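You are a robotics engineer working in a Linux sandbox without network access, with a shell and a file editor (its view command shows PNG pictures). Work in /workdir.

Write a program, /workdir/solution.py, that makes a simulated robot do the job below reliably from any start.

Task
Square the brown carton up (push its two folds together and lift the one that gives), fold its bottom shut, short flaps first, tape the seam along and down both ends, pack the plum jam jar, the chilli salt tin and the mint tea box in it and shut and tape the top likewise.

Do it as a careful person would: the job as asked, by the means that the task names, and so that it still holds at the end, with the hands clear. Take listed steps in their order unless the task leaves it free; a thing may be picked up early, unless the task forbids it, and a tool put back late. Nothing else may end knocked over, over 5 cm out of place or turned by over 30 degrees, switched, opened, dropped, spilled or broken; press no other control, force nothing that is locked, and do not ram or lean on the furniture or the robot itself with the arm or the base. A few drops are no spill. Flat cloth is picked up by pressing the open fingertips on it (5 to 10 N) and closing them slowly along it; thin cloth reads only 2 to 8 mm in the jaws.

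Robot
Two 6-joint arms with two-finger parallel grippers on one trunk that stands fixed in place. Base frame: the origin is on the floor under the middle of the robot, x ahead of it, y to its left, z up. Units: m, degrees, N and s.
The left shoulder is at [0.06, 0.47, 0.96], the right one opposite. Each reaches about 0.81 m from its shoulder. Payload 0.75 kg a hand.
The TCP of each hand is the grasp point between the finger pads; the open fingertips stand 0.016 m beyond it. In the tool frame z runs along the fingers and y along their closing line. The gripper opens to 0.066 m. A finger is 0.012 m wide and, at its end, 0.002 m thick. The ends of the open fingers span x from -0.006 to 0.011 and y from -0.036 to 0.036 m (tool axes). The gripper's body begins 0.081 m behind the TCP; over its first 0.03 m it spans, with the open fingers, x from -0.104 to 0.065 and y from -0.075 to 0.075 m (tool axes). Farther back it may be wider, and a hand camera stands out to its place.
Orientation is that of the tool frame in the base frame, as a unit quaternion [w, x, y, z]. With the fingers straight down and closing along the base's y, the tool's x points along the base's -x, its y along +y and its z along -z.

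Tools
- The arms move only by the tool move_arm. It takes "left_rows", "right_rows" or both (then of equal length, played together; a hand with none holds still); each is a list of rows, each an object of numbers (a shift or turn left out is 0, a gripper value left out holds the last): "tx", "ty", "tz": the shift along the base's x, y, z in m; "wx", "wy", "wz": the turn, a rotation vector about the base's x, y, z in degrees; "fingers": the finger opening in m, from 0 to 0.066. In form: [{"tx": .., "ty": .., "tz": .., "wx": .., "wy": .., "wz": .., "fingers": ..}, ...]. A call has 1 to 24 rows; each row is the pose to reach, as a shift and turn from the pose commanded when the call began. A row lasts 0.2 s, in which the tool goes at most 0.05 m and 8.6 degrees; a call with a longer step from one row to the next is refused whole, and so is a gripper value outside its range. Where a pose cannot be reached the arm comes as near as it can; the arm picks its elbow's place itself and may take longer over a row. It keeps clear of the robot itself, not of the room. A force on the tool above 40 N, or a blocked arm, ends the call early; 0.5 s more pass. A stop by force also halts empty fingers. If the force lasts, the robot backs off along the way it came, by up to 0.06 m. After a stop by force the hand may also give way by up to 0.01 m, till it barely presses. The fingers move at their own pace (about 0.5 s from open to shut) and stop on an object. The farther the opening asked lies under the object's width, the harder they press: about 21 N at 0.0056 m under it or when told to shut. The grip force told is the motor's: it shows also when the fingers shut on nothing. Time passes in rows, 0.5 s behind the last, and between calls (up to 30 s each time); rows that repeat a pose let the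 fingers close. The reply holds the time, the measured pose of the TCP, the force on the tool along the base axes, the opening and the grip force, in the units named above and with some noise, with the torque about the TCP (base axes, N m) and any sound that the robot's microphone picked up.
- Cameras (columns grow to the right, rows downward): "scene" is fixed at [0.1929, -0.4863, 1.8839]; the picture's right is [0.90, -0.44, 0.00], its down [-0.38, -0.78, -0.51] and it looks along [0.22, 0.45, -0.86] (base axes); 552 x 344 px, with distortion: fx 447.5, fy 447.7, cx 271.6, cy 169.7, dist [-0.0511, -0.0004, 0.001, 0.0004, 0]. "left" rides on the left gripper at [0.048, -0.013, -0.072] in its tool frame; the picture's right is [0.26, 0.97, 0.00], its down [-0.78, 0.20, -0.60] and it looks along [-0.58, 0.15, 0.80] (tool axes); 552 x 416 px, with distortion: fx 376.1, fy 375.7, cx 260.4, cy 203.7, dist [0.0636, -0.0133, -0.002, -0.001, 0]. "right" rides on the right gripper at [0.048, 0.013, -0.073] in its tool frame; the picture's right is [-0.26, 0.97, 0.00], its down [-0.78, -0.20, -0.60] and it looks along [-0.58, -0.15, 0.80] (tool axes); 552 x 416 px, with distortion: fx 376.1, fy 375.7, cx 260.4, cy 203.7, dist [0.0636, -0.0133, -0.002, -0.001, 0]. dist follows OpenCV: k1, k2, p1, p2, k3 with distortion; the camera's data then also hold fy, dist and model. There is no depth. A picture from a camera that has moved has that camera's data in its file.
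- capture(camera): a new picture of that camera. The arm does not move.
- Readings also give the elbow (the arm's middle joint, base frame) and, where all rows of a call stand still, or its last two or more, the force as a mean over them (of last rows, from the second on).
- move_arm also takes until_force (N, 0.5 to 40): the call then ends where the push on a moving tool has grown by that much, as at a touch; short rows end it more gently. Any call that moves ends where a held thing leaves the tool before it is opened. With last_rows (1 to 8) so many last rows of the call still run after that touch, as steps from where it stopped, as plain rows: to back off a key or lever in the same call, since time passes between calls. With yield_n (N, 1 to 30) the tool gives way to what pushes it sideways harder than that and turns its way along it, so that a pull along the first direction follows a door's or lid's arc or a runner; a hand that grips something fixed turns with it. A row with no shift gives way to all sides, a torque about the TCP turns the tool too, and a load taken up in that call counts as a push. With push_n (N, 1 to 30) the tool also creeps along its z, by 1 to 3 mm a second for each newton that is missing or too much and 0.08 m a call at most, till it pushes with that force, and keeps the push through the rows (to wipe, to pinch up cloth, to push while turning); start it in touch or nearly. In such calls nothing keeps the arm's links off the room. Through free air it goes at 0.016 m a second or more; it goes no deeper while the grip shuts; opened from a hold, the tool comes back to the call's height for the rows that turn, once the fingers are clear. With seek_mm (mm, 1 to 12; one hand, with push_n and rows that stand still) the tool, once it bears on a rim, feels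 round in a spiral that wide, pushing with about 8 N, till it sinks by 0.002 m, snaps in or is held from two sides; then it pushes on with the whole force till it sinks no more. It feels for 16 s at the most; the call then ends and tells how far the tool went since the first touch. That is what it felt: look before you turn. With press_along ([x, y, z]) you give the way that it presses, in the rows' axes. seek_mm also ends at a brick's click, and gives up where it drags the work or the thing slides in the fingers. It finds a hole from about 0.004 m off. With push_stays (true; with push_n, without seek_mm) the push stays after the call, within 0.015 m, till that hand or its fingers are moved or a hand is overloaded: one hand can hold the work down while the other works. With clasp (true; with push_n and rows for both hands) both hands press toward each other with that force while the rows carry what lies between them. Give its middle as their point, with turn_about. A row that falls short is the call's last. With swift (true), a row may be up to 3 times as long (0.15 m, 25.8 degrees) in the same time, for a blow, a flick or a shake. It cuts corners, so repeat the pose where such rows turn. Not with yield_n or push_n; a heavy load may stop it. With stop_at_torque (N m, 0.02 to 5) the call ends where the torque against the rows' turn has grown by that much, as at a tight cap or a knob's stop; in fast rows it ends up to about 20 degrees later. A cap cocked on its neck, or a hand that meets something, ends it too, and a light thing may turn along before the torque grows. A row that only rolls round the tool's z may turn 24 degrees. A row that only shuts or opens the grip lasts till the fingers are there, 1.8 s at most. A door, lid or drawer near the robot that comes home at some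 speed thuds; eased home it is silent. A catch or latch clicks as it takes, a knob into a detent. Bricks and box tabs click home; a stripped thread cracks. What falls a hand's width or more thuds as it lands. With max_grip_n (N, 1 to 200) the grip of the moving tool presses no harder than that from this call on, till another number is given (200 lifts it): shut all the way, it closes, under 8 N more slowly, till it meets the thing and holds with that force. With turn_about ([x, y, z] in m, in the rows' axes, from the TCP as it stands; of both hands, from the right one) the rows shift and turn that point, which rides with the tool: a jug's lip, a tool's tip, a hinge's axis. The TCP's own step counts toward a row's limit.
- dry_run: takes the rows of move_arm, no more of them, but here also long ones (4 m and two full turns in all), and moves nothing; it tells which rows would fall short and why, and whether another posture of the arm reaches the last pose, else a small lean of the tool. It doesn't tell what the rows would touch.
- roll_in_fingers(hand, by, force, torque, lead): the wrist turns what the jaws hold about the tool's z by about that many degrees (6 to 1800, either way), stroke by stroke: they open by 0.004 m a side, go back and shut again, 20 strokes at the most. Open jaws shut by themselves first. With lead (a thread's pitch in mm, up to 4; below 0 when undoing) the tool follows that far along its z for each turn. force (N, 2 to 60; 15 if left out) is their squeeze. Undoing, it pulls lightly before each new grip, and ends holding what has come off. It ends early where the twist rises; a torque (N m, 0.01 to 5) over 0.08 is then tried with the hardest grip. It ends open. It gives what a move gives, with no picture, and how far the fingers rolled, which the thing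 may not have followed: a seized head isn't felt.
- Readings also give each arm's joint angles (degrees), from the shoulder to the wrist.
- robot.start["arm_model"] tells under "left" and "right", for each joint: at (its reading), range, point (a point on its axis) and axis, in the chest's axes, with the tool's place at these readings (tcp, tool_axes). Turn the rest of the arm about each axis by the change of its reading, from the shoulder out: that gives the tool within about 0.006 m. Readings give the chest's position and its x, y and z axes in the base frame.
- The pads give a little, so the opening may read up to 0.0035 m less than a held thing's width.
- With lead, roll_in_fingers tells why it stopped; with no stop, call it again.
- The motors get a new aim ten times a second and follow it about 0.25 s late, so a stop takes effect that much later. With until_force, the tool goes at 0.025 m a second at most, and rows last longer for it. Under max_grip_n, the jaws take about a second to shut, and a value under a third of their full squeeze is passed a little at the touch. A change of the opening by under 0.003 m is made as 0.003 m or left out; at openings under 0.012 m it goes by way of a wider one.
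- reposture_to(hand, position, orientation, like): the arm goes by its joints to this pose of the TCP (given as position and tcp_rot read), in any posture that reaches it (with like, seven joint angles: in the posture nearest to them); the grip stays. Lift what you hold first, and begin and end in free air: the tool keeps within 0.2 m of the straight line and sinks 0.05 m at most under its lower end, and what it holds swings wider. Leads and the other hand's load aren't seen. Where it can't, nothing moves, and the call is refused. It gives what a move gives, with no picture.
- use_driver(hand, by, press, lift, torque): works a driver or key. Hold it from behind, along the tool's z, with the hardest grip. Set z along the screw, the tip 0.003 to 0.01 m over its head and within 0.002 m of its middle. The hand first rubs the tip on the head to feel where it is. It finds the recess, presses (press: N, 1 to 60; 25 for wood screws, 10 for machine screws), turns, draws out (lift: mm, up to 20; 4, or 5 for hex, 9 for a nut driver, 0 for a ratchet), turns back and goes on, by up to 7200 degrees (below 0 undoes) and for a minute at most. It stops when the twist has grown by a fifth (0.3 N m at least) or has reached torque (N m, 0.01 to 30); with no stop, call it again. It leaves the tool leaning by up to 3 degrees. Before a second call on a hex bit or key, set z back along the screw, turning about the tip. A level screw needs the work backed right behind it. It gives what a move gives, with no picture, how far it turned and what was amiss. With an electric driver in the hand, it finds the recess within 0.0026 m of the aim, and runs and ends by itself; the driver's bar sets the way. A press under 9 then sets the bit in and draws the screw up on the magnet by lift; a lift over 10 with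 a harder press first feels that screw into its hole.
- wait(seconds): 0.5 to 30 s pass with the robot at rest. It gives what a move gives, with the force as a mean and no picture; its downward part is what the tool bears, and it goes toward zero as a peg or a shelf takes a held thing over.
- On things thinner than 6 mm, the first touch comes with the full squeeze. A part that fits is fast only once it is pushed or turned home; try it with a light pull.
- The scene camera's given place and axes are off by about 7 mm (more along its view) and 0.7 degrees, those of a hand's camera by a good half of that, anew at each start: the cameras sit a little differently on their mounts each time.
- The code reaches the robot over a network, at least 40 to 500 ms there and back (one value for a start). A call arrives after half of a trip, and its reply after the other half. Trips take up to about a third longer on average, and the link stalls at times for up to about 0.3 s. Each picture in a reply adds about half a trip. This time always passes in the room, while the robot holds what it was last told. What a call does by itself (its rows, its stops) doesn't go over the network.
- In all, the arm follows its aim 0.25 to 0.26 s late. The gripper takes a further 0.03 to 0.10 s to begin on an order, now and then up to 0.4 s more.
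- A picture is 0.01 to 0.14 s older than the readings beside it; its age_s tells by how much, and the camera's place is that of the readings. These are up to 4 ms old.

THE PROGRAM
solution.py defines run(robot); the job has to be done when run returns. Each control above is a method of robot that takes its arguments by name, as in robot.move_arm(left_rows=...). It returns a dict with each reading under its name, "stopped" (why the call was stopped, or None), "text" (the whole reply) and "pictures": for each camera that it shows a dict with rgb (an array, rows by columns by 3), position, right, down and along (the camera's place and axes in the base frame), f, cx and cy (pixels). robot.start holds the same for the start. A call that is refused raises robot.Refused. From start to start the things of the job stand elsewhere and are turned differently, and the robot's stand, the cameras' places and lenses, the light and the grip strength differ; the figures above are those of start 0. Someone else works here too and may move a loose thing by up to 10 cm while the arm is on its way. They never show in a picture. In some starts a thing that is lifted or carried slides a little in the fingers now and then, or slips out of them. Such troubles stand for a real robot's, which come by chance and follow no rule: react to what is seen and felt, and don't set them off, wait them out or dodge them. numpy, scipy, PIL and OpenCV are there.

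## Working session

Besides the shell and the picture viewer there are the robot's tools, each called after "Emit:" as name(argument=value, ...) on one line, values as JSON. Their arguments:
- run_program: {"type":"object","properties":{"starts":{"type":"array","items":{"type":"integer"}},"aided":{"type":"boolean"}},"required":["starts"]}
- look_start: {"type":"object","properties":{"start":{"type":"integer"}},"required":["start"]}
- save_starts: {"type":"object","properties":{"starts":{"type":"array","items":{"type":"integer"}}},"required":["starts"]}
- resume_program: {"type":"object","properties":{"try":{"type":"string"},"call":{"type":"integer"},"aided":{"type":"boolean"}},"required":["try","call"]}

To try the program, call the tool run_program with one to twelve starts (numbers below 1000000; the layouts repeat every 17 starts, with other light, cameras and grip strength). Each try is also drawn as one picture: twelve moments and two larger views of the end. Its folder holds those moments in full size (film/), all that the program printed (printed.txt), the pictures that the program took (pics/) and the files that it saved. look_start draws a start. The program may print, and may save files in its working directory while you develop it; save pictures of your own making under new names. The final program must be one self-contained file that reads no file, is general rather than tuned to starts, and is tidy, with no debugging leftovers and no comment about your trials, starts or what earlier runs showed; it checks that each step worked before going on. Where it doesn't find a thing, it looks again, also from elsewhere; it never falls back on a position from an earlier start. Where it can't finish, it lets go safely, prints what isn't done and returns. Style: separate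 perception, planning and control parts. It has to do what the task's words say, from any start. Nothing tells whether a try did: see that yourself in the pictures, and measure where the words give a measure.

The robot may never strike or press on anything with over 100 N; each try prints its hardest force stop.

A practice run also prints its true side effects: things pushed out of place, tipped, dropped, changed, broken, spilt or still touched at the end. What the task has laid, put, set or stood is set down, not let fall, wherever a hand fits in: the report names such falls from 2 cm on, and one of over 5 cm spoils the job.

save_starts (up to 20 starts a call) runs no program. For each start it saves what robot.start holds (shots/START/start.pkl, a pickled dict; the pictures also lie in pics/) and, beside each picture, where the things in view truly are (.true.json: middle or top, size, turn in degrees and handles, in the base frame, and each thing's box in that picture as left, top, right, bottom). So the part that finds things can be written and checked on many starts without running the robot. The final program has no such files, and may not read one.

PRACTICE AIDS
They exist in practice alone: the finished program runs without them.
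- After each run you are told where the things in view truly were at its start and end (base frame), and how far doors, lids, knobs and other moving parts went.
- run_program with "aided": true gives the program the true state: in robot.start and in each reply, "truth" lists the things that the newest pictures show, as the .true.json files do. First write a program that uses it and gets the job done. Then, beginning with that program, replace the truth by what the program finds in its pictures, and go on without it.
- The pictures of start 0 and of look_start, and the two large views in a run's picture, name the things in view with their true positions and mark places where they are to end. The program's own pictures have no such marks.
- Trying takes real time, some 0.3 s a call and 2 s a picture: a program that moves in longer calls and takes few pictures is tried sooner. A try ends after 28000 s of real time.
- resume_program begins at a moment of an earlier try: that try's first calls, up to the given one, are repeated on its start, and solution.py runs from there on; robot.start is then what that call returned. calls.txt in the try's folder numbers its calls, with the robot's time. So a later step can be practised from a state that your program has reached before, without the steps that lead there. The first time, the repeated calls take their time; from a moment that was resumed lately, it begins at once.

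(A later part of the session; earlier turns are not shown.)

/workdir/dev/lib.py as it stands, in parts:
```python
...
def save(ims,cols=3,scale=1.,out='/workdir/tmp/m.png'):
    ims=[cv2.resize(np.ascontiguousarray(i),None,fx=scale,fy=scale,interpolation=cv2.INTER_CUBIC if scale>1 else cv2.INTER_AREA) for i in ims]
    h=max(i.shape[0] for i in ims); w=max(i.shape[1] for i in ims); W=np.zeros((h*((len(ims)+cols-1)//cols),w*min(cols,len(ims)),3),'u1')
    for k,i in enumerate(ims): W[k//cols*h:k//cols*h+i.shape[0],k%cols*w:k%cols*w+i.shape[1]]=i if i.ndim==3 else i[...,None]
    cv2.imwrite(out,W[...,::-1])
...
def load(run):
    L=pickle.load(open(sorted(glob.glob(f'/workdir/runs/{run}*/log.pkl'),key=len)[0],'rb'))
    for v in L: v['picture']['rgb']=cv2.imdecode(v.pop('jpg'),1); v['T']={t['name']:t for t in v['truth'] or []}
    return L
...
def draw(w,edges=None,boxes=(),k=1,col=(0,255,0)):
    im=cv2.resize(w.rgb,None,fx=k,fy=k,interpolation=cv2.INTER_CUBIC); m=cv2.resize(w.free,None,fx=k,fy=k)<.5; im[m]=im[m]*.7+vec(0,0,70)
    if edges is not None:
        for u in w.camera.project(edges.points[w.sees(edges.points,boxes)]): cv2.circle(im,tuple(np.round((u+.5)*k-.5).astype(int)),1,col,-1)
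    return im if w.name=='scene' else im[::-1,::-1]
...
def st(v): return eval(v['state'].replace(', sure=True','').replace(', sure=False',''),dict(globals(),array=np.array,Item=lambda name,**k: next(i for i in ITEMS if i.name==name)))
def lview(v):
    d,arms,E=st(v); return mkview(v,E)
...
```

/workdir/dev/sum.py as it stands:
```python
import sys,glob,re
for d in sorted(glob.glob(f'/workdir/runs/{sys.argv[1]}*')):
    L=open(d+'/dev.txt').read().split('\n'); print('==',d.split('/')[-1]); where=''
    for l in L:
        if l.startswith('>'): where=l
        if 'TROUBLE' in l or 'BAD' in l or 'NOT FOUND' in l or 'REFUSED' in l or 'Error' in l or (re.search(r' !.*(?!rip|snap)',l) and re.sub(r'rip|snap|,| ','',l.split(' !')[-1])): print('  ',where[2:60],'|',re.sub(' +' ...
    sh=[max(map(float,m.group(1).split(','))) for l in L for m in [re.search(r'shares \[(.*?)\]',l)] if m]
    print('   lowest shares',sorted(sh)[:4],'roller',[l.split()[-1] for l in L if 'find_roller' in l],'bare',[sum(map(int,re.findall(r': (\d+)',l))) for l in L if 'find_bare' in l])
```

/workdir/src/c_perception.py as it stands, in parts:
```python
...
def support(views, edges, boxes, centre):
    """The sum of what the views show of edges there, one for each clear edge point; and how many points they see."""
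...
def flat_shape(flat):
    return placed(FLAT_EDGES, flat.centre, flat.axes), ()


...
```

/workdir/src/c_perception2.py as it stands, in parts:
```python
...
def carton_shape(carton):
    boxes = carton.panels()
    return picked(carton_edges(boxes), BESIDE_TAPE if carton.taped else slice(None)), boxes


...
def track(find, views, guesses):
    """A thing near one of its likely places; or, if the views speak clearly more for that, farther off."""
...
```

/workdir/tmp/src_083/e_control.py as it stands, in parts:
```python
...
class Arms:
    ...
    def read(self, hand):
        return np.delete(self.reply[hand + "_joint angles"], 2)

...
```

Emit:
run_program(starts=[170,171,172,173,176,177,179,180,184,185,201,204], aided=true)

```text
start 170: the program ran to its end; ended at 719 s after 464 calls; force stops 0; side effects: none; picture: runs/088_start170/film.png
truly, at the start (base frame, m): brown carton middle [0.465, 0.12, 0.742], turned -90.0 degrees; plum jam jar middle [0.482, -0.24, 0.775], turned -94.0 degrees; brown carton inside top [0.422, 0.12, 0.818], turned -90.0 degrees; chilli salt tin middle [0.572, -0.246, 0.77], turned -94.0 degrees; mint tea box middle [0.662, -0.252, 0.777], turned -94.0 degrees; brown carton back bottom flap middle [0.378, -0.03, 0.751], turned to 0.0 degrees (shut 90.0, open 0.0); brown carton left bottom flap middle [0.382, 0.15, 0.748], turned to 0.0 degrees (shut 90.0, open 0.0); brown carton front bottom flap middle [0.378, 0.12, 0.742], turned to 0.0 degrees (shut 90.0, open 0.0); brown carton back wall middle [0.464, -0.03, 0.751], turned to 178.0 degrees (shut 90.0, open 0.0); brown carton left wall middle [0.465, 0.15, 0.748], turned to 2.0 degrees (shut 90.0, open 0.0); brown carton back top flap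 middle [0.551, -0.03, 0.751], turned to 0.0 degrees (shut 90.0, open 0.0); brown carton left top flap middle [0.547, 0.15, 0.748], turned to 0.0 degrees (shut 90.0, open 0.0); brown carton front top flap middle [0.551, 0.12, 0.742], turned to 0.0 degrees (shut 90.0, open 0.0); pantry tray middle [0.572, -0.246, 0.746], turned -94.0 degrees; red tape gun middle [0.506, 0.4, 0.769], turned 0.0 degrees
truly, at the end (base frame, m): brown carton middle [0.44, -0.032, 0.79], turned -134.0 degrees
truly, parts that move: brown carton back bottom flap turns from 90 (shut) to 0 (open) degrees: 0 at the start, 0 to 90 on the way, 90 at the end; brown carton left bottom flap turns from 90 (shut) to 0 (open) degrees: 0 at the start, -0.4 to 151.1 on the way, 89.7 at the end; brown carton front bottom flap turns from 90 (shut) to 0 (open) degrees: 0 at the start, 0 to 90.5 on the way, 90 at the end; brown carton back wall turns from 90 (shut) to 0 (open) degrees: 178 at the start, 45 to 178 on the way, 91.5 at the end; brown carton left wall turns from 90 (shut) to 0 (open) degrees: 2 at the start, 2 to 135 on the way, 88.5 at the end; brown carton back top flap turns from 90 (shut) to 0 (open) degrees: 0 at the start, -43.9 to 90.3 on the way, 90.3 at the end; brown carton left top flap turns from 90 (shut) to 0 (open) degrees: 0 at the start, -54.9 to 107.1 on the way, 90 at the end; brown carton front top flap turns from 90 (shut) to 0 (open) degrees: 0 at the start, -54.5 to 89.8 on the way, 89.8 at the end
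The job is done.

start 171: the program ran to its end; ended at 1014 s after 593 calls; force stops 0; side effects: none; picture: runs/088_start171/film.png
truly, at the start (base frame, m): plum jam jar middle [0.562, -0.233, 0.775], turned 91.0 degrees; brown carton inside top [0.378, 0.125, 0.818], turned -97.0 degrees; chilli salt tin middle [0.472, -0.235, 0.77], turned 91.0 degrees; mint tea box middle [0.382, -0.237, 0.777], turned 91.0 degrees; brown carton back bottom flap middle [0.315, -0.018, 0.751], turned to 0.0 degrees (shut 90.0, open 0.0); brown carton front bottom flap middle [0.334, 0.131, 0.742], turned to 0.0 degrees (shut 90.0, open 0.0); brown carton left bottom flap middle [0.342, 0.16, 0.748], turned to 0.0 degrees (shut 90.0, open 0.0); brown carton right wall middle [0.397, -0.059, 0.744], turned to 2.0 degrees (shut 90.0, open 0.0); brown carton back wall middle [0.401, -0.029, 0.751], turned to 178.0 degrees (shut 90.0, open 0.0); brown carton left wall middle [0.424, 0.15, 0.748], turned to 2.0 degrees (shut 90.0, open 0.0); pantry tray middle [0.472, -0.235, 0.746], turned 91.0 degrees; brown carton right top flap middle [0.479, -0.069, 0.744], turned to -0.0 degrees (shut 90.0, open 0.0); brown carton back top flap middle [0.487, -0.04, 0.751], turned to 0.0 degrees (shut 90.0, open 0.0); brown carton left top flap middle [0.506, 0.139, 0.748], turned to 0.0 degrees (shut 90.0, open 0.0); brown carton front top flap middle [0.506, 0.109, 0.742], turned to 0.0 degrees (shut 90.0, open 0.0)
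truly, at the end (base frame, m): brown carton middle [0.44, -0.036, 0.79], turned -134.0 degrees; tea towel middle [0.534, -0.501, 0.752], its own corners [[0.391, -0.362, 0.741], [0.41, -0.605, 0.741], [0.662, -0.628, 0.741], [0.659, -0.395, 0.741]], 48% lying open
truly, parts that move: brown carton back bottom flap turns from 90 (shut) to 0 (open) degrees: 0 at the start, 0 to 90 on the way, 90 at the end; brown carton front bottom flap turns from 90 (shut) to 0 (open) degrees: 0 at the start, 0 to 90.4 on the way, 90 at the end; brown carton left bottom flap turns from 90 (shut) to 0 (open) degrees: 0 at the start, 0 to 154.7 on the way, 89.7 at the end; brown carton right wall turns from 90 (shut) to 0 (open) degrees: 2 at the start, 2 to 92.4 on the way, 87.4 at the end; brown carton back wall turns from 90 (shut) to 0 (open) degrees: 178 at the start, 45 to 178 on the way, 92.6 at the end; brown carton left wall turns from 90 (shut) to 0 (open) degrees: 2 at the start, 2 to 135 on the way, 87.4 at the end; brown carton right top flap turns from 90 (shut) to 0 (open) degrees: -0 at the start, -52.3 to 104.9 on the way, 90 at the end; brown carton back top flap turns from 90 (shut) to 0 (open) degrees: 0 at the start, -42.8 to 90.3 on the way, 90.3 at the end
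Trouble in shutting and taping its bottom: tape is lacking at the far end and the far half.
The job is done.

start 172: the program ran to its end; ended at 804 s after 497 calls; force stops 0; side effects: none; picture: runs/088_start172/film.png
truly, at the start (base frame, m): brown carton middle [0.398, 0.137, 0.742], turned -89.0 degrees; plum jam jar middle [0.282, -0.224, 0.775], turned -92.0 degrees; brown carton inside top [0.356, 0.137, 0.818], turned -89.0 degrees; chilli salt tin middle [0.372, -0.228, 0.77], turned -92.0 degrees; mint tea box middle [0.462, -0.232, 0.777], turned -92.0 degrees; brown carton left bottom flap middle [0.315, 0.166, 0.748], turned to 0.0 degrees (shut 90.0, open 0.0); brown carton front bottom flap middle [0.312, 0.136, 0.742], turned to 0.0 degrees (shut 90.0, open 0.0); brown carton left wall middle [0.398, 0.167, 0.748], turned to 2.0 degrees (shut 90.0, open 0.0); brown carton back bottom flap middle [0.315, -0.014, 0.751], turned to 0.0 degrees (shut 90.0, open 0.0); brown carton back wall middle [0.401, -0.013, 0.751], turned to 178.0 degrees (shut 90.0, open 0.0); brown carton left top flap middle [0.48, 0.169, 0.748], turned to 0.0 degrees (shut 90.0, open 0.0); brown carton front top flap middle [0.485, 0.139, 0.742], turned to 0.0 degrees (shut 90.0, open 0.0); pantry tray middle [0.372, -0.228, 0.746], turned -92.0 degrees; brown carton back top flap middle [0.487, -0.011, 0.751], turned to 0.0 degrees (shut 90.0, open 0.0); red tape gun middle [0.475, 0.412, 0.769], turned 19.0 degrees
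truly, at the end (base frame, m): brown carton middle [0.447, -0.035, 0.79], turned -129.0 degrees; tea towel middle [0.484, -0.501, 0.752], its own corners [[0.341, -0.362, 0.741], [0.36, -0.605, 0.741], [0.612, -0.628, 0.741], [0.609, -0.395, 0.741]], 48% lying open; red tape gun middle [0.477, 0.411, 0.769], turned 18.0 degrees
truly, parts that move: brown carton left bottom flap turns from 90 (shut) to 0 (open) degrees: 0 at the start, -0.4 to 155.2 on the way, 89.7 at the end; brown carton front bottom flap turns from 90 (shut) to 0 (open) degrees: 0 at the start, 0 to 90.5 on the way, 90.1 at the end; brown carton left wall turns from 90 (shut) to 0 (open) degrees: 2 at the start, 2 to 135 on the way, 90.4 at the end; brown carton back bottom flap turns from 90 (shut) to 0 (open) degrees: 0 at the start, 0 to 90.5 on the way, 90.2 at the end; brown carton back wall turns from 90 (shut) to 0 (open) degrees: 178 at the start, 45 to 178 on the way, 89.6 at the end; brown carton left top flap turns from 90 (shut) to 0 (open) degrees: 0 at the start, -54.9 to 106.8 on the way, 90 at the end; brown carton front top flap turns from 90 (shut) to 0 (open) degrees: 0 at the start, -47.2 to 90.3 on the way, 90.3 at the end; brown carton back top flap turns from 90 (shut) to 0 (open) degrees: 0 at the start, -51.3 to 90.3 on the way, 90.3 at the end
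Trouble in spreading its top flaps: the top flaps do not stay spread.
The job is done.

start 173: the program ran to its end; ended at 859 s after 512 calls; force stops 1, the hardest at 40 N; side effects: none; picture: runs/088_start173/film.png
truly, at the start (base frame, m): brown carton middle [0.315, 0.12, 0.742], turned -90.0 degrees; plum jam jar middle [0.255, -0.26, 0.775], turned -90.0 degrees; brown carton inside top [0.272, 0.12, 0.818], turned -90.0 degrees; chilli salt tin middle [0.345, -0.26, 0.77], turned -90.0 degrees; mint tea box middle [0.435, -0.26, 0.777], turned -90.0 degrees; brown carton back wall middle [0.314, -0.03, 0.751], turned to 178.0 degrees (shut 90.0, open 0.0); brown carton left wall middle [0.315, 0.15, 0.748], turned to 2.0 degrees (shut 90.0, open 0.0); brown carton left bottom flap middle [0.232, 0.15, 0.748], turned to 0.0 degrees (shut 90.0, open 0.0); brown carton back top flap middle [0.401, -0.03, 0.751], turned to 0.0 degrees (shut 90.0, open 0.0); brown carton front bottom flap middle [0.228, 0.12, 0.742], turned to 0.0 degrees (shut 90.0, open 0.0); pantry tray middle [0.345, -0.26, 0.746], turned -90.0 degrees; brown carton back bottom flap middle [0.228, -0.03, 0.751], turned to 0.0 degrees (shut 90.0, open 0.0); brown carton left top flap middle [0.397, 0.15, 0.748], turned to 0.0 degrees (shut 90.0, open 0.0); brown carton front top flap middle [0.401, 0.12, 0.742], turned to 0.0 degrees (shut 90.0, open 0.0); red tape gun middle [0.356, 0.4, 0.769], turned 0.0 degrees
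truly, at the end (base frame, m): brown carton middle [0.436, -0.023, 0.79], turned -130.0 degrees; tea towel middle [0.434, -0.501, 0.752], its own corners [[0.291, -0.362, 0.741], [0.31, -0.605, 0.741], [0.562, -0.628, 0.741], [0.559, -0.395, 0.741]], 48% lying open; red tape gun middle [0.356, 0.401, 0.769], turned 0.0 degrees
truly, parts that move: brown carton back wall turns from 90 (shut) to 0 (open) degrees: 178 at the start, 45 to 178 on the way, 90 at the end; brown carton left wall turns from 90 (shut) to 0 (open) degrees: 2 at the start, 2 to 135 on the way, 90 at the end; brown carton left bottom flap turns from 90 (shut) to 0 (open) degrees: 0 at the start, -1.6 to 154.8 on the way, 89.7 at the end; brown carton back top flap turns from 90 (shut) to 0 (open) degrees: 0 at the start, -45 to 90.3 on the way, 90.3 at the end; brown carton front bottom flap turns from 90 (shut) to 0 (open) degrees: 0 at the start, 0 to 90.6 on the way, 90 at the end; brown carton back bottom flap turns from 90 (shut) to 0 (open) degrees: 0 at the start, 0 to 90.3 on the way, 90.1 at the end; brown carton left top flap turns from 90 (shut) to 0 (open) degrees: 0 at the start, -55.9 to 108 on the way, 90 at the end; brown carton front top flap turns from 90 (shut) to 0 (open) degrees: 0 at the start, -51.5 to 89.8 on the way, 89.8 at the end
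Trouble in turning it over: a move was cut short: stopped in row 3 (right hand): the force on the tool passed its limit at 40 N (the readings are from after the stop); the commanded pose is now the measured one.
Trouble in packing the plum jam jar: a thing does not stay where it is.
Trouble in packing the plum jam jar: a thing does not stay where it is.
The job is done.

start 176: the program ran to its end; ended at 782 s after 510 calls; force stops 0; side effects: none; picture: runs/088_start176/film.png
truly, at the start (base frame, m): brown carton middle [0.365, 0.12, 0.742], turned -90.0 degrees; plum jam jar middle [0.478, -0.245, 0.775], turned 81.0 degrees; brown carton inside top [0.322, 0.12, 0.818], turned -90.0 degrees; chilli salt tin middle [0.389, -0.232, 0.77], turned 81.0 degrees; mint tea box middle [0.3, -0.219, 0.777], turned 81.0 degrees; brown carton back wall middle [0.364, -0.03, 0.751], turned to 178.0 degrees (shut 90.0, open 0.0); brown carton back bottom flap middle [0.278, -0.03, 0.751], turned to 0.0 degrees (shut 90.0, open 0.0); pantry tray middle [0.389, -0.232, 0.746], turned 81.0 degrees; brown carton left bottom flap middle [0.282, 0.15, 0.748], turned to 0.0 degrees (shut 90.0, open 0.0); brown carton front bottom flap middle [0.278, 0.12, 0.742], turned to 0.0 degrees (shut 90.0, open 0.0); brown carton left wall middle [0.365, 0.15, 0.748], turned to 2.0 degrees (shut 90.0, open 0.0); brown carton back top flap middle [0.451, -0.03, 0.751], turned to 0.0 degrees (shut 90.0, open 0.0); brown carton left top flap middle [0.447, 0.15, 0.748], turned to 0.0 degrees (shut 90.0, open 0.0); brown carton front top flap middle [0.451, 0.12, 0.742], turned to 0.0 degrees (shut 90.0, open 0.0); red tape gun middle [0.406, 0.4, 0.769],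 turned 0.0 degrees
truly, at the end (base frame, m): brown carton middle [0.449, -0.043, 0.79], turned -133.0 degrees; tea towel middle [0.484, -0.501, 0.752], its own corners [[0.341, -0.362, 0.741], [0.36, -0.605, 0.741], [0.612, -0.628, 0.741], [0.609, -0.395, 0.741]], 48% lying open; red tape gun middle [0.405, 0.4, 0.769], turned 0.0 degrees
truly, parts that move: brown carton back wall turns from 90 (shut) to 0 (open) degrees: 178 at the start, 45 to 178 on the way, 92.5 at the end; brown carton back bottom flap turns from 90 (shut) to 0 (open) degrees: 0 at the start, 0 to 90.4 on the way, 90 at the end; brown carton left bottom flap turns from 90 (shut) to 0 (open) degrees: 0 at the start, -0.2 to 147.9 on the way, 89.7 at the end; brown carton front bottom flap turns from 90 (shut) to 0 (open) degrees: 0 at the start, 0 to 90.4 on the way, 90 at the end; brown carton left wall turns from 90 (shut) to 0 (open) degrees: 2 at the start, 2 to 135 on the way, 87.5 at the end; brown carton back top flap turns from 90 (shut) to 0 (open) degrees: 0 at the start, -45.3 to 90.3 on the way, 90.3 at the end; brown carton left top flap turns from 90 (shut) to 0 (open) degrees: 0 at the start, -52.7 to 109.7 on the way, 90 at the end; brown carton front top flap turns from 90 (shut) to 0 (open) degrees: 0 at the start, -51.8 to 90.2 on the way, 90.2 at the end
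Trouble in standing it bottom up: the carton is not to be seen.
The job is done.

start 177: the program ran to its end; ended at 789 s after 481 calls; force stops 0; side effects: none; picture: runs/088_start177/film.png
truly, at the start (base frame, m): plum jam jar middle [0.253, -0.251, 0.775], turned -114.0 degrees; brown carton inside top [0.348, 0.046, 0.818], turned -9.0 degrees; chilli salt tin middle [0.335, -0.288, 0.77], turned -114.0 degrees; mint tea box middle [0.418, -0.324, 0.777], turned -114.0 degrees; brown carton left wall middle [0.325, 0.092, 0.748], turned to 2.0 degrees (shut 90.0, open 0.0); brown carton left bottom flap middle [0.312, 0.01, 0.748], turned to 0.0 degrees (shut 90.0, open 0.0); brown carton front bottom flap middle [0.342, 0.002, 0.742], turned to 0.0 degrees (shut 90.0, open 0.0); brown carton left top flap middle [0.338, 0.173, 0.748], turned to 0.0 degrees (shut 90.0, open 0.0); brown carton front top flap middle [0.368, 0.172, 0.742], turned to 0.0 degrees (shut 90.0, open 0.0); brown carton back wall middle [0.503, 0.064, 0.751], turned to 178.0 degrees (shut 90.0, open 0.0); brown carton back bottom flap middle [0.49, -0.021, 0.751], turned to 0.0 degrees (shut 90.0, open 0.0); pantry tray middle [0.335, -0.288, 0.746], turned -114.0 degrees; brown carton back top flap middle [0.516, 0.149, 0.751], turned to 0.0 degrees (shut 90.0, open 0.0); red tape gun middle [0.331, 0.375, 0.769], turned 23.0 degrees
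truly, at the end (base frame, m): brown carton middle [0.439, -0.031, 0.79], turned -131.0 degrees; tea towel middle [0.434, -0.551, 0.752], its own corners [[0.291, -0.412, 0.741], [0.31, -0.655, 0.741], [0.562, -0.678, 0.741], [0.559, -0.445, 0.741]], 48% lying open; red tape gun middle [0.339, 0.379, 0.769], turned 23.0 degrees
truly, parts that move: brown carton left wall turns from 90 (shut) to 0 (open) degrees: 2 at the start, 2 to 134.9 on the way, 90.2 at the end; brown carton left bottom flap turns from 90 (shut) to 0 (open) degrees: 0 at the start, -0.4 to 155.4 on the way, 89.7 at the end; brown carton front bottom flap turns from 90 (shut) to 0 (open) degrees: 0 at the start, 0 to 90.6 on the way, 90.1 at the end; brown carton left top flap turns from 90 (shut) to 0 (open) degrees: 0 at the start, -52.6 to 107.2 on the way, 90 at the end; brown carton front top flap turns from 90 (shut) to 0 (open) degrees: 0 at the start, -55.4 to 89.8 on the way, 89.8 at the end; brown carton back wall turns from 90 (shut) to 0 (open) degrees: 178 at the start, 45.1 to 178 on the way, 89.8 at the end; brown carton back bottom flap turns from 90 (shut) to 0 (open) degrees: 0 at the start, 0 to 90.5 on the way, 90.2 at the end; brown carton back top flap turns from 90 (shut) to 0 (open) degrees: 0 at the start, -43.1 to 90.3 on the way, 90.3 at the end
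The job is done.

start 179: the program ran to its end; ended at 771 s after 500 calls; force stops 0; side effects: none; picture: runs/088_start179/film.png
truly, at the start (base frame, m): brown carton middle [0.415, 0.07, 0.742], turned -90.0 degrees; plum jam jar middle [0.583, -0.303, 0.775], turned 97.0 degrees; brown carton inside top [0.372, 0.07, 0.818], turned -90.0 degrees; chilli salt tin middle [0.494, -0.313, 0.77], turned 97.0 degrees; mint tea box middle [0.404, -0.324, 0.777], turned 97.0 degrees; brown carton left bottom flap middle [0.332, 0.1, 0.748], turned to 0.0 degrees (shut 90.0, open 0.0); brown carton front bottom flap middle [0.328, 0.07, 0.742], turned to 0.0 degrees (shut 90.0, open 0.0); brown carton left wall middle [0.415, 0.1, 0.748], turned to 2.0 degrees (shut 90.0, open 0.0); brown carton back bottom flap middle [0.328, -0.08, 0.751], turned to 0.0 degrees (shut 90.0, open 0.0); brown carton back wall middle [0.414, -0.08, 0.751], turned to 178.0 degrees (shut 90.0, open 0.0); pantry tray middle [0.494, -0.313, 0.746], turned 97.0 degrees; brown carton left top flap middle [0.497, 0.1, 0.748], turned to 0.0 degrees (shut 90.0, open 0.0); brown carton back top flap middle [0.501, -0.08, 0.751], turned to 0.0 degrees (shut 90.0, open 0.0); brown carton front top flap middle [0.501, 0.07, 0.742], turned to 0.0 degrees (shut 90.0, open 0.0); red tape gun middle [0.456, 0.35, 0.769], turned 0.0 degrees
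truly, at the end (base frame, m): brown carton middle [0.448, -0.024, 0.79], turned -126.0 degrees; tea towel middle [0.534, -0.551, 0.752], its own corners [[0.391, -0.412, 0.741], [0.41, -0.655, 0.741], [0.662, -0.678, 0.741], [0.659, -0.445, 0.741]], 48% lying open
truly, parts that move: brown carton left bottom flap turns from 90 (shut) to 0 (open) degrees: 0 at the start, -0.9 to 154.3 on the way, 89.7 at the end; brown carton front bottom flap turns from 90 (shut) to 0 (open) degrees: 0 at the start, 0 to 90.6 on the way, 90 at the end; brown carton left wall turns from 90 (shut) to 0 (open) degrees: 2 at the start, 2 to 135 on the way, 90.5 at the end; brown carton back bottom flap turns from 90 (shut) to 0 (open) degrees: 0 at the start, 0 to 90.1 on the way, 90 at the end; brown carton back wall turns from 90 (shut) to 0 (open) degrees: 178 at the start, 45 to 178 on the way, 89.5 at the end; brown carton left top flap turns from 90 (shut) to 0 (open) degrees: 0 at the start, -54.2 to 110.5 on the way, 90 at the end; brown carton back top flap turns from 90 (shut) to 0 (open) degrees: 0 at the start, -52.7 to 90.3 on the way, 90.3 at the end; brown carton front top flap turns from 90 (shut) to 0 (open) degrees: 0 at the start, -47 to 90.3 on the way, 90.3 at the end
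Trouble in spreading its top flaps: the top flaps do not stay spread.
The job is done.

start 180: the program ran to its end; ended at 740 s after 482 calls; force stops 0; side effects: none; picture: runs/088_start180/film.png
truly, at the start (base frame, m): brown carton middle [0.395, 0.052, 0.742], turned -101.0 degrees; plum jam jar middle [0.274, -0.305, 0.775], turned -83.0 degrees; brown carton inside top [0.354, 0.06, 0.818], turned -101.0 degrees; chilli salt tin middle [0.364, -0.293, 0.77], turned -83.0 degrees; mint tea box middle [0.453, -0.281, 0.777], turned -83.0 degrees; brown carton left bottom flap middle [0.32, 0.097, 0.748], turned to 0.0 degrees (shut 90.0, open 0.0); brown carton left wall middle [0.401, 0.081, 0.748], turned to 2.0 degrees (shut 90.0, open 0.0); brown carton front bottom flap middle [0.311, 0.068, 0.742], turned to 0.0 degrees (shut 90.0, open 0.0); brown carton back bottom flap middle [0.282, -0.079, 0.751], turned to 0.0 degrees (shut 90.0, open 0.0); brown carton back wall middle [0.367, -0.095, 0.751], turned to 178.0 degrees (shut 90.0, open 0.0); brown carton left top flap middle [0.482, 0.066, 0.748], turned to 0.0 degrees (shut 90.0, open 0.0); brown carton front top flap middle [0.48, 0.035, 0.742], turned to 0.0 degrees (shut 90.0, open 0.0); brown carton back top flap middle [0.451, -0.112, 0.751], turned to 0.0 degrees (shut 90.0, open 0.0); pantry tray middle [0.364, -0.293, 0.746], turned -83.0 degrees; brown carton right top flap middle [0.442, -0.141, 0.744], turned to -0.0 degrees (shut 90.0, open 0.0); red tape gun middle [0.455, 0.326, 0.769], turned -3.0 degrees
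truly, at the end (base frame, m): brown carton middle [0.433, -0.039, 0.79], turned -133.0 degrees; tea towel middle [0.484, -0.551, 0.752], its own corners [[0.341, -0.412, 0.741], [0.36, -0.655, 0.741], [0.612, -0.678, 0.741], [0.609, -0.445, 0.741]], 48% lying open
truly, parts that move: brown carton left bottom flap turns from 90 (shut) to 0 (open) degrees: 0 at the start, -0.7 to 153.7 on the way, 89.7 at the end; brown carton left wall turns from 90 (shut) to 0 (open) degrees: 2 at the start, 2 to 135 on the way, 87.4 at the end; brown carton front bottom flap turns from 90 (shut) to 0 (open) degrees: 0 at the start, 0 to 90.4 on the way, 90 at the end; brown carton back bottom flap turns from 90 (shut) to 0 (open) degrees: 0 at the start, 0 to 90.4 on the way, 90 at the end; brown carton back wall turns from 90 (shut) to 0 (open) degrees: 178 at the start, 45 to 178 on the way, 92.6 at the end; brown carton left top flap turns from 90 (shut) to 0 (open) degrees: 0 at the start, -53.7 to 107 on the way, 90 at the end; brown carton front top flap turns from 90 (shut) to 0 (open) degrees: 0 at the start, -54 to 89.8 on the way, 89.8 at the end; brown carton back top flap turns from 90 (shut) to 0 (open) degrees: 0 at the start, -47.5 to 90.3 on the way, 90.3 at the end
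The job is done.

start 184: the program ran to its end; ended at 191 s after 96 calls; force stops 0; side effects: none; picture: runs/088_start184/film.png
truly, at the start (base frame, m): brown carton middle [0.445, 0.096, 0.742], turned -83.0 degrees; plum jam jar middle [0.391, -0.254, 0.775], turned -90.0 degrees; brown carton inside top [0.403, 0.091, 0.818], turned -83.0 degrees; chilli salt tin middle [0.481, -0.255, 0.77], turned -90.0 degrees; mint tea box middle [0.571, -0.255, 0.777], turned -90.0 degrees; brown carton left bottom flap middle [0.359, 0.115, 0.748], turned to 0.0 degrees (shut 90.0, open 0.0); brown carton left wall middle [0.441, 0.126, 0.748], turned to 2.0 degrees (shut 90.0, open 0.0); brown carton front bottom flap middle [0.359, 0.085, 0.742], turned to 0.0 degrees (shut 90.0, open 0.0); brown carton left top flap middle [0.523, 0.137, 0.748], turned to 0.0 degrees (shut 90.0, open 0.0); brown carton front top flap middle [0.531, 0.107, 0.742], turned to 0.0 degrees (shut 90.0, open 0.0); brown carton back bottom flap middle [0.379, -0.064, 0.751], turned to 0.0 degrees (shut 90.0, open 0.0); brown carton back wall middle [0.464, -0.052, 0.751], turned to 178.0 degrees (shut 90.0, open 0.0); brown carton back top flap middle [0.55, -0.041, 0.751], turned to 0.0 degrees (shut 90.0, open 0.0); red tape gun middle [0.514, 0.379, 0.769], turned 12.0 degrees
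truly, at the end (base frame, m): plum jam jar middle [0.391, -0.254, 0.775], turned -90.0 degrees; chilli salt tin middle [0.481, -0.255, 0.77], turned -90.0 degrees; mint tea box middle [0.571, -0.255, 0.777], turned -90.0 degrees; red tape gun middle [0.514, 0.379, 0.769], turned 12.0 degrees; tea towel middle [0.584, -0.501, 0.752], its own corners [[0.441, -0.362, 0.741], [0.46, -0.605, 0.741], [0.712, -0.628, 0.741], [0.709, -0.395, 0.741]], 48% lying open; pantry tray middle [0.481, -0.255, 0.746], turned -90.0 degrees
truly, parts that move: brown carton left bottom flap turns from 90 (shut) to 0 (open) degrees: 0 at the start, 0 to 0 on the way, 0 at the end; brown carton left wall turns from 90 (shut) to 0 (open) degrees: 2 at the start, 2 to 2 on the way, 2 at the end; brown carton front bottom flap turns from 90 (shut) to 0 (open) degrees: 0 at the start, 0 to 0 on the way, 0 at the end; brown carton left top flap turns from 90 (shut) to 0 (open) degrees: 0 at the start, 0 to 0 on the way, 0 at the end; brown carton front top flap turns from 90 (shut) to 0 (open) degrees: 0 at the start, 0 to 0 on the way, 0 at the end; brown carton back bottom flap turns from 90 (shut) to 0 (open) degrees: 0 at the start, 0 to 0 on the way, 0 at the end; brown carton back wall turns from 90 (shut) to 0 (open) degrees: 178 at the start, 178 to 178 on the way, 178 at the end; brown carton back top flap turns from 90 (shut) to 0 (open) degrees: 0 at the start, 0 to 0 on the way, 0 at the end
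Trouble in squaring the carton up: the carton is not to be seen.
Trouble in squaring the carton up: the carton is not to be seen.
Trouble in squaring the carton up: the carton is not to be seen.
Trouble in squaring the carton up: the carton is not to be seen.
Not done: squaring the carton up; standing it bottom up; shutting and taping its bottom; turning it over; spreading its top flaps; packing the plum jam jar; packing the chilli salt tin; packing the mint tea box; shutting and taping its top; putting the tape gun back; taking the hands away.

start 185: the program ran to its end; ended at 808 s after 493 calls; force stops 0; side effects: none; picture: runs/088_start185/film.png
truly, at the start (base frame, m): brown carton middle [0.337, 0.116, 0.742], turned -11.0 degrees; plum jam jar middle [0.612, -0.292, 0.775], turned 90.0 degrees; brown carton inside top [0.329, 0.074, 0.818], turned -11.0 degrees; chilli salt tin middle [0.522, -0.292, 0.77], turned 90.0 degrees; mint tea box middle [0.432, -0.292, 0.777], turned 90.0 degrees; brown carton left wall middle [0.308, 0.121, 0.748], turned to 2.0 degrees (shut 90.0, open 0.0); brown carton left bottom flap middle [0.292, 0.04, 0.748], turned to 0.0 degrees (shut 90.0, open 0.0); brown carton front bottom flap middle [0.321, 0.031, 0.742], turned to 0.0 degrees (shut 90.0, open 0.0); brown carton left top flap middle [0.323, 0.202, 0.748], turned to 0.0 degrees (shut 90.0, open 0.0); brown carton front top flap middle [0.353, 0.201, 0.742], turned to 0.0 degrees (shut 90.0, open 0.0); red tape gun middle [0.369, 0.291, 0.769], turned -2.0 degrees; brown carton back wall middle [0.485, 0.088, 0.751], turned to 178.0 degrees (shut 90.0, open 0.0); brown carton back bottom flap middle [0.469, 0.004, 0.751], turned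 to 0.0 degrees (shut 90.0, open 0.0); brown carton back top flap middle [0.5, 0.173, 0.751], turned to 0.0 degrees (shut 90.0, open 0.0); pantry tray middle [0.522, -0.292, 0.746], turned 90.0 degrees
truly, at the end (base frame, m): brown carton middle [0.437, -0.036, 0.79], turned -132.0 degrees; tea towel middle [0.484, -0.601, 0.752], its own corners [[0.341, -0.462, 0.741], [0.36, -0.705, 0.741], [0.612, -0.728, 0.741], [0.609, -0.495, 0.741]], 48% lying open
truly, parts that move: brown carton left wall turns from 90 (shut) to 0 (open) degrees: 2 at the start, 2 to 135 on the way, 87.5 at the end; brown carton left bottom flap turns from 90 (shut) to 0 (open) degrees: 0 at the start, -0.4 to 155.4 on the way, 89.7 at the end; brown carton front bottom flap turns from 90 (shut) to 0 (open) degrees: 0 at the start, 0 to 90.4 on the way, 90.1 at the end; brown carton left top flap turns from 90 (shut) to 0 (open) degrees: 0 at the start, -54.4 to 109.4 on the way, 90 at the end; brown carton front top flap turns from 90 (shut) to 0 (open) degrees: 0 at the start, -51.7 to 90.3 on the way, 90.3 at the end; brown carton back wall turns from 90 (shut) to 0 (open) degrees: 178 at the start, 45 to 178 on the way, 92.5 at the end; brown carton back bottom flap turns from 90 (shut) to 0 (open) degrees: 0 at the start, 0 to 90.4 on the way, 90 at the end; brown carton back top flap turns from 90 (shut) to 0 (open) degrees: 0 at the start, -45.1 to 90.3 on the way, 90.3 at the end
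The job is done.

start 201: the program ran to its end; ended at 335 s after 182 calls; force stops 0; side effects: none; picture: runs/088_start201/film.png
truly, at the start (base frame, m): brown carton middle [0.445, 0.096, 0.742], turned -83.0 degrees; plum jam jar middle [0.391, -0.254, 0.775], turned -90.0 degrees; brown carton inside top [0.403, 0.091, 0.818], turned -83.0 degrees; chilli salt tin middle [0.481, -0.255, 0.77], turned -90.0 degrees; mint tea box middle [0.571, -0.255, 0.777], turned -90.0 degrees; brown carton left bottom flap middle [0.359, 0.115, 0.748], turned to 0.0 degrees (shut 90.0, open 0.0); brown carton front bottom flap middle [0.359, 0.085, 0.742], turned to 0.0 degrees (shut 90.0, open 0.0); brown carton back bottom flap middle [0.379, -0.064, 0.751], turned to 0.0 degrees (shut 90.0, open 0.0); brown carton left wall middle [0.441, 0.126, 0.748], turned to 2.0 degrees (shut 90.0, open 0.0); pantry tray middle [0.481, -0.255, 0.746], turned -90.0 degrees; brown carton back wall middle [0.464, -0.052, 0.751], turned to 178.0 degrees (shut 90.0, open 0.0); brown carton left top flap middle [0.523, 0.137, 0.748], turned to 0.0 degrees (shut 90.0, open 0.0); brown carton front top flap middle [0.531, 0.107, 0.742], turned to 0.0 degrees (shut 90.0, open 0.0); brown carton back top flap middle [0.55, -0.041, 0.751], turned to 0.0 degrees (shut 90.0, open 0.0)
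truly, at the end (base frame, m): brown carton middle [0.323, 0.102, 0.864], turned -136.0 degrees; plum jam jar middle [0.391, -0.254, 0.775], turned -90.0 degrees; brown carton inside top [0.377, 0.047, 0.906], turned -136.0 degrees; chilli salt tin middle [0.481, -0.255, 0.77], turned -90.0 degrees; mint tea box middle [0.571, -0.255, 0.777], turned -90.0 degrees; red tape gun middle [0.514, 0.379, 0.769], turned 12.0 degrees; brown carton front bottom flap middle [0.323, 0.102, 0.95], turned to 0.0 degrees (shut 90.0, open 0.0); brown carton left bottom flap middle [0.453, 0.121, 0.946], turned to 0.1 degrees (shut 90.0, open 0.0); tea towel middle [0.584, -0.501, 0.752], its own corners [[0.441, -0.362, 0.741], [0.46, -0.605, 0.741], [0.712, -0.628, 0.741], [0.709, -0.395, 0.741]], 48% lying open; pantry tray middle [0.481, -0.255, 0.746], turned -90.0 degrees; brown carton left wall middle [0.453, 0.121, 0.864], turned to 89.2 degrees (shut 90.0, open 0.0); brown carton right bottom flap middle [0.3, -0.028, 0.946], turned to 0.3 degrees (shut 90.0, open 0.0)
truly, parts that move: brown carton left bottom flap turns from 90 (shut) to 0 (open) degrees: 0 at the start, -0.1 to 0.3 on the way, 0.1 at the end; brown carton front bottom flap turns from 90 (shut) to 0 (open) degrees: 0 at the start, 0 to 0.5 on the way, 0 at the end; brown carton back bottom flap turns from 90 (shut) to 0 (open) degrees: 0 at the start, 0 to 0 on the way, 0 at the end; brown carton left wall turns from 90 (shut) to 0 (open) degrees: 2 at the start, 2 to 135 on the way, 89.2 at the end; brown carton back wall turns from 90 (shut) to 0 (open) degrees: 178 at the start, 45 to 178 on the way, 90.8 at the end; brown carton left top flap turns from 90 (shut) to 0 (open) degrees: 0 at the start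, 0 to 0.3 on the way, 0.3 at the end; brown carton front top flap turns from 90 (shut) to 0 (open) degrees: 0 at the start, 0 to 4.1 on the way, 1.4 at the end; brown carton back top flap turns from 90 (shut) to 0 (open) degrees: 0 at the start, 0 to 1.4 on the way, 0.8 at the end
Trouble in shutting and taping its bottom: the carton is not to be seen.
Trouble in shutting and taping its bottom: the carton is not to be seen.
Trouble in shutting and taping its bottom: the carton is not to be seen.
Trouble in shutting and taping its bottom: the carton is not to be seen.
Not done: shutting and taping its bottom; turning it over; spreading its top flaps; packing the plum jam jar; packing the chilli salt tin; packing the mint tea box; shutting and taping its top; putting the tape gun back; taking the hands away.

start 204: the program ran to its end; ended at 779 s after 463 calls; force stops 0; side effects: none; picture: runs/088_start204/film.png
truly, at the start (base frame, m): brown carton middle [0.465, 0.12, 0.742], turned -90.0 degrees; plum jam jar middle [0.482, -0.24, 0.775], turned -94.0 degrees; brown carton inside top [0.422, 0.12, 0.818], turned -90.0 degrees; chilli salt tin middle [0.572, -0.246, 0.77], turned -94.0 degrees; mint tea box middle [0.662, -0.252, 0.777], turned -94.0 degrees; brown carton right bottom flap middle [0.382, -0.06, 0.744], turned to -0.0 degrees (shut 90.0, open 0.0); brown carton back bottom flap middle [0.378, -0.03, 0.751], turned to 0.0 degrees (shut 90.0, open 0.0); brown carton right wall middle [0.464, -0.06, 0.744], turned to 2.0 degrees (shut 90.0, open 0.0); brown carton left bottom flap middle [0.382, 0.15, 0.748], turned to 0.0 degrees (shut 90.0, open 0.0); brown carton front bottom flap middle [0.378, 0.12, 0.742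], turned to 0.0 degrees (shut 90.0, open 0.0); brown carton back wall middle [0.464, -0.03, 0.751], turned to 178.0 degrees (shut 90.0, open 0.0); pantry tray middle [0.572, -0.246, 0.746], turned -94.0 degrees; brown carton right top flap middle [0.547, -0.06, 0.744], turned to -0.0 degrees (shut 90.0, open 0.0); brown carton left wall middle [0.465, 0.15, 0.748], turned to 2.0 degrees (shut 90.0, open 0.0); brown carton back top flap middle [0.551, -0.03, 0.751], turned to 0.0 degrees (shut 90.0, open 0.0); brown carton left top flap middle [0.547, 0.15, 0.748], turned to 0.0 degrees (shut 90.0, open 0.0)
truly, at the end (base frame, m): brown carton middle [0.453, -0.031, 0.79], turned -129.0 degrees
truly, parts that move: brown carton right bottom flap turns from 90 (shut) to 0 (open) degrees: -0 at the start, -0 to 156.1 on the way, 89.7 at the end; brown carton back bottom flap turns from 90 (shut) to 0 (open) degrees: 0 at the start, 0 to 90.5 on the way, 90.2 at the end; brown carton right wall turns from 90 (shut) to 0 (open) degrees: 2 at the start, 2 to 92.4 on the way, 90.5 at the end; brown carton left bottom flap turns from 90 (shut) to 0 (open) degrees: 0 at the start, 0 to 148.6 on the way, 89.7 at the end; brown carton front bottom flap turns from 90 (shut) to 0 (open) degrees: 0 at the start, 0 to 90.6 on the way, 90 at the end; brown carton back wall turns from 90 (shut) to 0 (open) degrees: 178 at the start, 45 to 178 on the way, 89.5 at the end; brown carton right top flap turns from 90 (shut) to 0 (open) degrees: -0 at the start, -50 to 102 on the way, 90 at the end; brown carton left wall turns from 90 (shut) to 0 (open) degrees: 2 at the start, 2 to 135 on the way, 90.5 at the end
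The job is done.
```

```bash
cd /workdir && python dev/sum.py 088 | cut -c1-230 | head -90
```

```text
== 088_start170
   lowest shares [0.57, 0.59, 0.69, 0.7] roller ['0.85', '0.91', '0.74', '0.90'] bare [0, 0]
== 088_start171
   258 t=473 close_bottom/close/lacking_tape/see_shut pic 74 | TROUBLE close tape is lacking at the far end and the far half
   lowest shares [0.52, 0.53, 0.53, 0.57] roller ['0.85', '0.75', '0.91', '0.76', '0.89', '0.92'] bare [2, 2, 0, 0]
== 088_start172
   267 t=445 spread_flaps/centre_carton pic 83 | TROUBLE spread_flaps the top flaps do not stay spread
   291 t=489 spread_flaps/centre_carton pic 90 |  = carton pics 90.. shares [0.85] cpu 0.7 found [381 24 790] -38.1 upr 1 [-2 -25 -20 -23] true [382 19 790] -38.5 upr 0 [-25 -23 -21 -22] BAD
   lowest shares [0.59, 0.62, 0.63, 0.64] roller ['0.94', '0.95', '0.88', '0.94'] bare [0, 0]
== 088_start173
   3 t=7 survey/see_flat pic 0 |  = plum jam jar pics 16.. shares [0.78] cpu 0.1 found [336 -257 806] -0.0 true [255 -260 806] 0.0 BAD
   3 t=7 survey/see_flat pic 0 |  = chilli salt tin pics 17.. shares [0.61, 0.61, 0.57] cpu 0.3 found [247 -257 796] -0.3 true [345 -260 796] 0.0 BAD
   3 t=7 survey/see_flat pic 0 |  = mint tea box pics 18.. shares [0.58, 0.58, 0.58] cpu 0.4 found [424 -257 810] 12.9 true [435 -260 810] 0.0 BAD
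   227 t=395 turn_over/centre_carton pic 77 |  252 turn_over follow n3 L lack[0 0 0] F[4 -1 -1] w66 R lack[0 0 0] F[0 0 1] w0 | [385 20 790] -41.0 upr -0 [0 -0 ? 1] !stopped in row 3 (right hand): the force on the tool passed its 
   227 t=395 turn_over/centre_carton pic 77 | TROUBLE turn_over a move was cut short: stopped in row 3 (right hand): the force on the tool passed its limit at 40 N (the readings are from after the stop); the commanded pose is now 
   280 t=498 pack/centre_carton pic 91 |  = plum jam jar pics 91.. shares [0.78] cpu 0.1 found [336 -257 806] -0.1 true [255 -260 806] 0.0 BAD
   281 t=498 pack/pick pic 92 |  = plum jam jar pics 94.. shares [0.46, 0.38, 0.66] cpu 0.7 found [336 -255 806] -1.5 true [255 -260 806] 0.0 BAD
   281 t=498 pack/pick pic 92 |  = plum jam jar pics 98.. shares [0.49, 0.46, 0.6] cpu 0.6 found [337 -256 806] -2.2 true [255 -260 806] 0.0 BAD
   281 t=498 pack/pick pic 92 | TROUBLE pick a thing does not stay where it is
   298 t=527 pack/centre_carton pic 101 |  = plum jam jar pics 101.. shares [0.78] cpu 0.1 found [336 -257 806] -2.3 true [255 -260 806] 0.0 BAD
   299 t=527 pack/pick pic 102 |  = plum jam jar pics 104.. shares [0.55, 0.63, 0.64] cpu 0.6 found [336 -255 806] -2.4 true [255 -260 806] 0.0 BAD
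   299 t=527 pack/pick pic 102 |  = plum jam jar pics 108.. shares [0.39, 0.62, 0.67] cpu 0.7 found [335 -255 806] -2.2 true [255 -260 806] 0.0 BAD
   299 t=527 pack/pick pic 102 | TROUBLE pick a thing does not stay where it is
   316 t=556 pack/centre_carton pic 111 |  = plum jam jar pics 111.. shares [0.81] cpu 0.1 found [336 -257 806] -2.3 true [255 -260 806] 0.0 BAD
   317 t=556 pack/pick pic 112 |  = plum jam jar pics 114.. shares [0.55, 0.72, 0.72] cpu 0.7 found [336 -254 806] -2.7 true [255 -260 806] 0.0 BAD
   lowest shares [0.56, 0.58, 0.58, 0.6] roller ['0.94', '0.94', '0.89', '0.93'] bare [0, 0]
== 088_start176
   128 t=224 stand_up/bring_to_work pic 46 |  = carton pics 46.. shares [0.47, 0.46, 0.45] NOT FOUND
   128 t=224 stand_up/bring_to_work pic 46 | TROUBLE bring_to_work the carton is not to be seen
   lowest shares [0.47, 0.52, 0.55, 0.59] roller ['0.94', '0.94', '0.94', '0.94'] bare [0, 0]
== 088_start177
   lowest shares [0.59, 0.61, 0.62, 0.69] roller ['0.93', '0.94', '0.91', '0.89'] bare [0, 0]
== 088_start179
   262 t=419 spread_flaps/centre_carton pic 83 | TROUBLE spread_flaps the top flaps do not stay spread
   lowest shares [0.6, 0.61, 0.62, 0.62] roller ['0.86', '0.92', '0.38', '0.66', '0.93'] bare [0, 0]
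== 088_start180
   lowest shares [0.7, 0.71, 0.71, 0.71] roller ['0.93', '0.94', '0.78', '0.90'] bare [0, 0]
== 088_start184
   55 t=116 square_up/lay_out pic 21 |  = carton pics 21.. shares [0.17, 0.18, 0.18] NOT FOUND
   55 t=116 square_up/lay_out pic 21 | TROUBLE lay_out the carton is not to be seen
   66 t=136 square_up/lay_out pic 24 |  = carton pics 24.. shares [0.17, 0.2, 0.18] NOT FOUND
   66 t=136 square_up/lay_out pic 24 | TROUBLE lay_out the carton is not to be seen
   77 t=156 square_up/lay_out pic 27 |  = carton pics 27.. shares [0.18, 0.18, 0.18] NOT FOUND
   77 t=156 square_up/lay_out pic 27 | TROUBLE lay_out the carton is not to be seen
   88 t=176 square_up/lay_out pic 30 |  = carton pics 30.. shares [0.17, 0.2, 0.17] NOT FOUND
   88 t=176 square_up/lay_out pic 30 | TROUBLE lay_out the carton is not to be seen
   lowest shares [0.18, 0.18, 0.2, 0.2] roller [] bare []
== 088_start185
   lowest shares [0.66, 0.68, 0.7, 0.71] roller ['0.90', '0.93', '0.85', '0.92'] bare [0, 0]
== 088_start201
   121 t=218 close_bottom/close/shut_bottom/fold_short_bottom |  = carton pics 51.. shares [0.44, 0.44, 0.44] NOT FOUND
   121 t=218 close_bottom/close/shut_bottom/fold_short_bottom | TROUBLE fold_short_bottom the carton is not to be seen
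   138 t=253 close_bottom/close/shut_bottom/fold_short_bottom |  = carton pics 61.. shares [0.47, 0.47, 0.47] NOT FOUND
   138 t=253 close_bottom/close/shut_bottom/fold_short_bottom | TROUBLE fold_short_bottom the carton is not to be seen
   156 t=285 close_bottom/close/shut_bottom/fold_short_bottom |  = carton pics 71.. shares [0.43, 0.43, 0.43] NOT FOUND
   156 t=285 close_bottom/close/shut_bottom/fold_short_bottom | TROUBLE fold_short_bottom the carton is not to be seen
   174 t=315 close_bottom/close/shut_bottom/fold_short_bottom |  = carton pics 81.. shares [0.46, 0.46, 0.46] NOT FOUND
   174 t=315 close_bottom/close/shut_bottom/fold_short_bottom | TROUBLE fold_short_bottom the carton is not to be seen
   lowest shares [0.43, 0.44, 0.46, 0.47] roller [] bare []
== 088_start204
   lowest shares [0.61, 0.61, 0.68, 0.69] roller ['0.91', '0.95', '0.90', '0.94'] bare [0, 0]
```

```bash
cd /workdir && cat > dev/vc.py <<'E'
exec(open('dev/lib.py').read())
# usage: vc.py run first count [run first count ...]: draws the tracked carton on the pictures
ims=[]; a=sys.argv[1:]
for run,i,n in zip(a[::3],map(int,a[1::3]),map(int,a[2::3])):
    L=load(run); V=[lview(v) for v in L[i:i+n]]; G=st(L[i])[0]['cartons']
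    c,s=track(find_carton,V,G); print(run,i,c,round(s,2))
    shape=flat_shape(c) if c.attitude=='flat' else carton_shape(c)
    for w in V:
        t,k=support([w],*shape,c.centre); print('   ',w.name,round(t/max(k,1),2),k)
        ims.append(draw(w,*shape))
save(ims,3)
E
OMP_NUM_THREADS=1 python dev/vc.py 088_start176 46 3 088_start201 51 3 088_start184 21 2
```

```text
088_start176 46 Carton(centre=array([ 0.339, -0.001,  0.864]), yaw=np.float64(-3.8713078208390357), attitude='bottom up', shear=np.float64(-3.6992169345580495), upper=(np.float64(-1.1386119138614321), np.float64(-0.023726598505971655), np.float64(0.5165904892914944), np.float64(-0.6131237009238514)), lower=(0, 0, 0, 0), play=array([0, 0, 0, 0]), taped=False) 0.48
    scene 0.37 148
    left 0.61 51
    right 0.61 63
088_start201 51 Carton(centre=array([0.38 , 0.044, 0.864]), yaw=np.float64(-44.66259704130917), attitude='bottom up', shear=np.float64(1.7277934175712097), upper=(np.float64(0.40354325891225523), np.float64(0.3031672932861507), np.float64(-0.3697590833134383), np.float64(0.5694513795780674)), lower=(0, 0, 0, 0), play=array([0, 0, 0, 0]), taped=False) 0.44
    scene 0.35 230
    left 0.78 28
    right 0.81 31
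088_start184 21 Flat(centre=array([0.457, 0.023, 0.74 ]), yaw=np.float64(7.211572413780459)) 0.21
    left 0.41 10
    right 0.47 18
```

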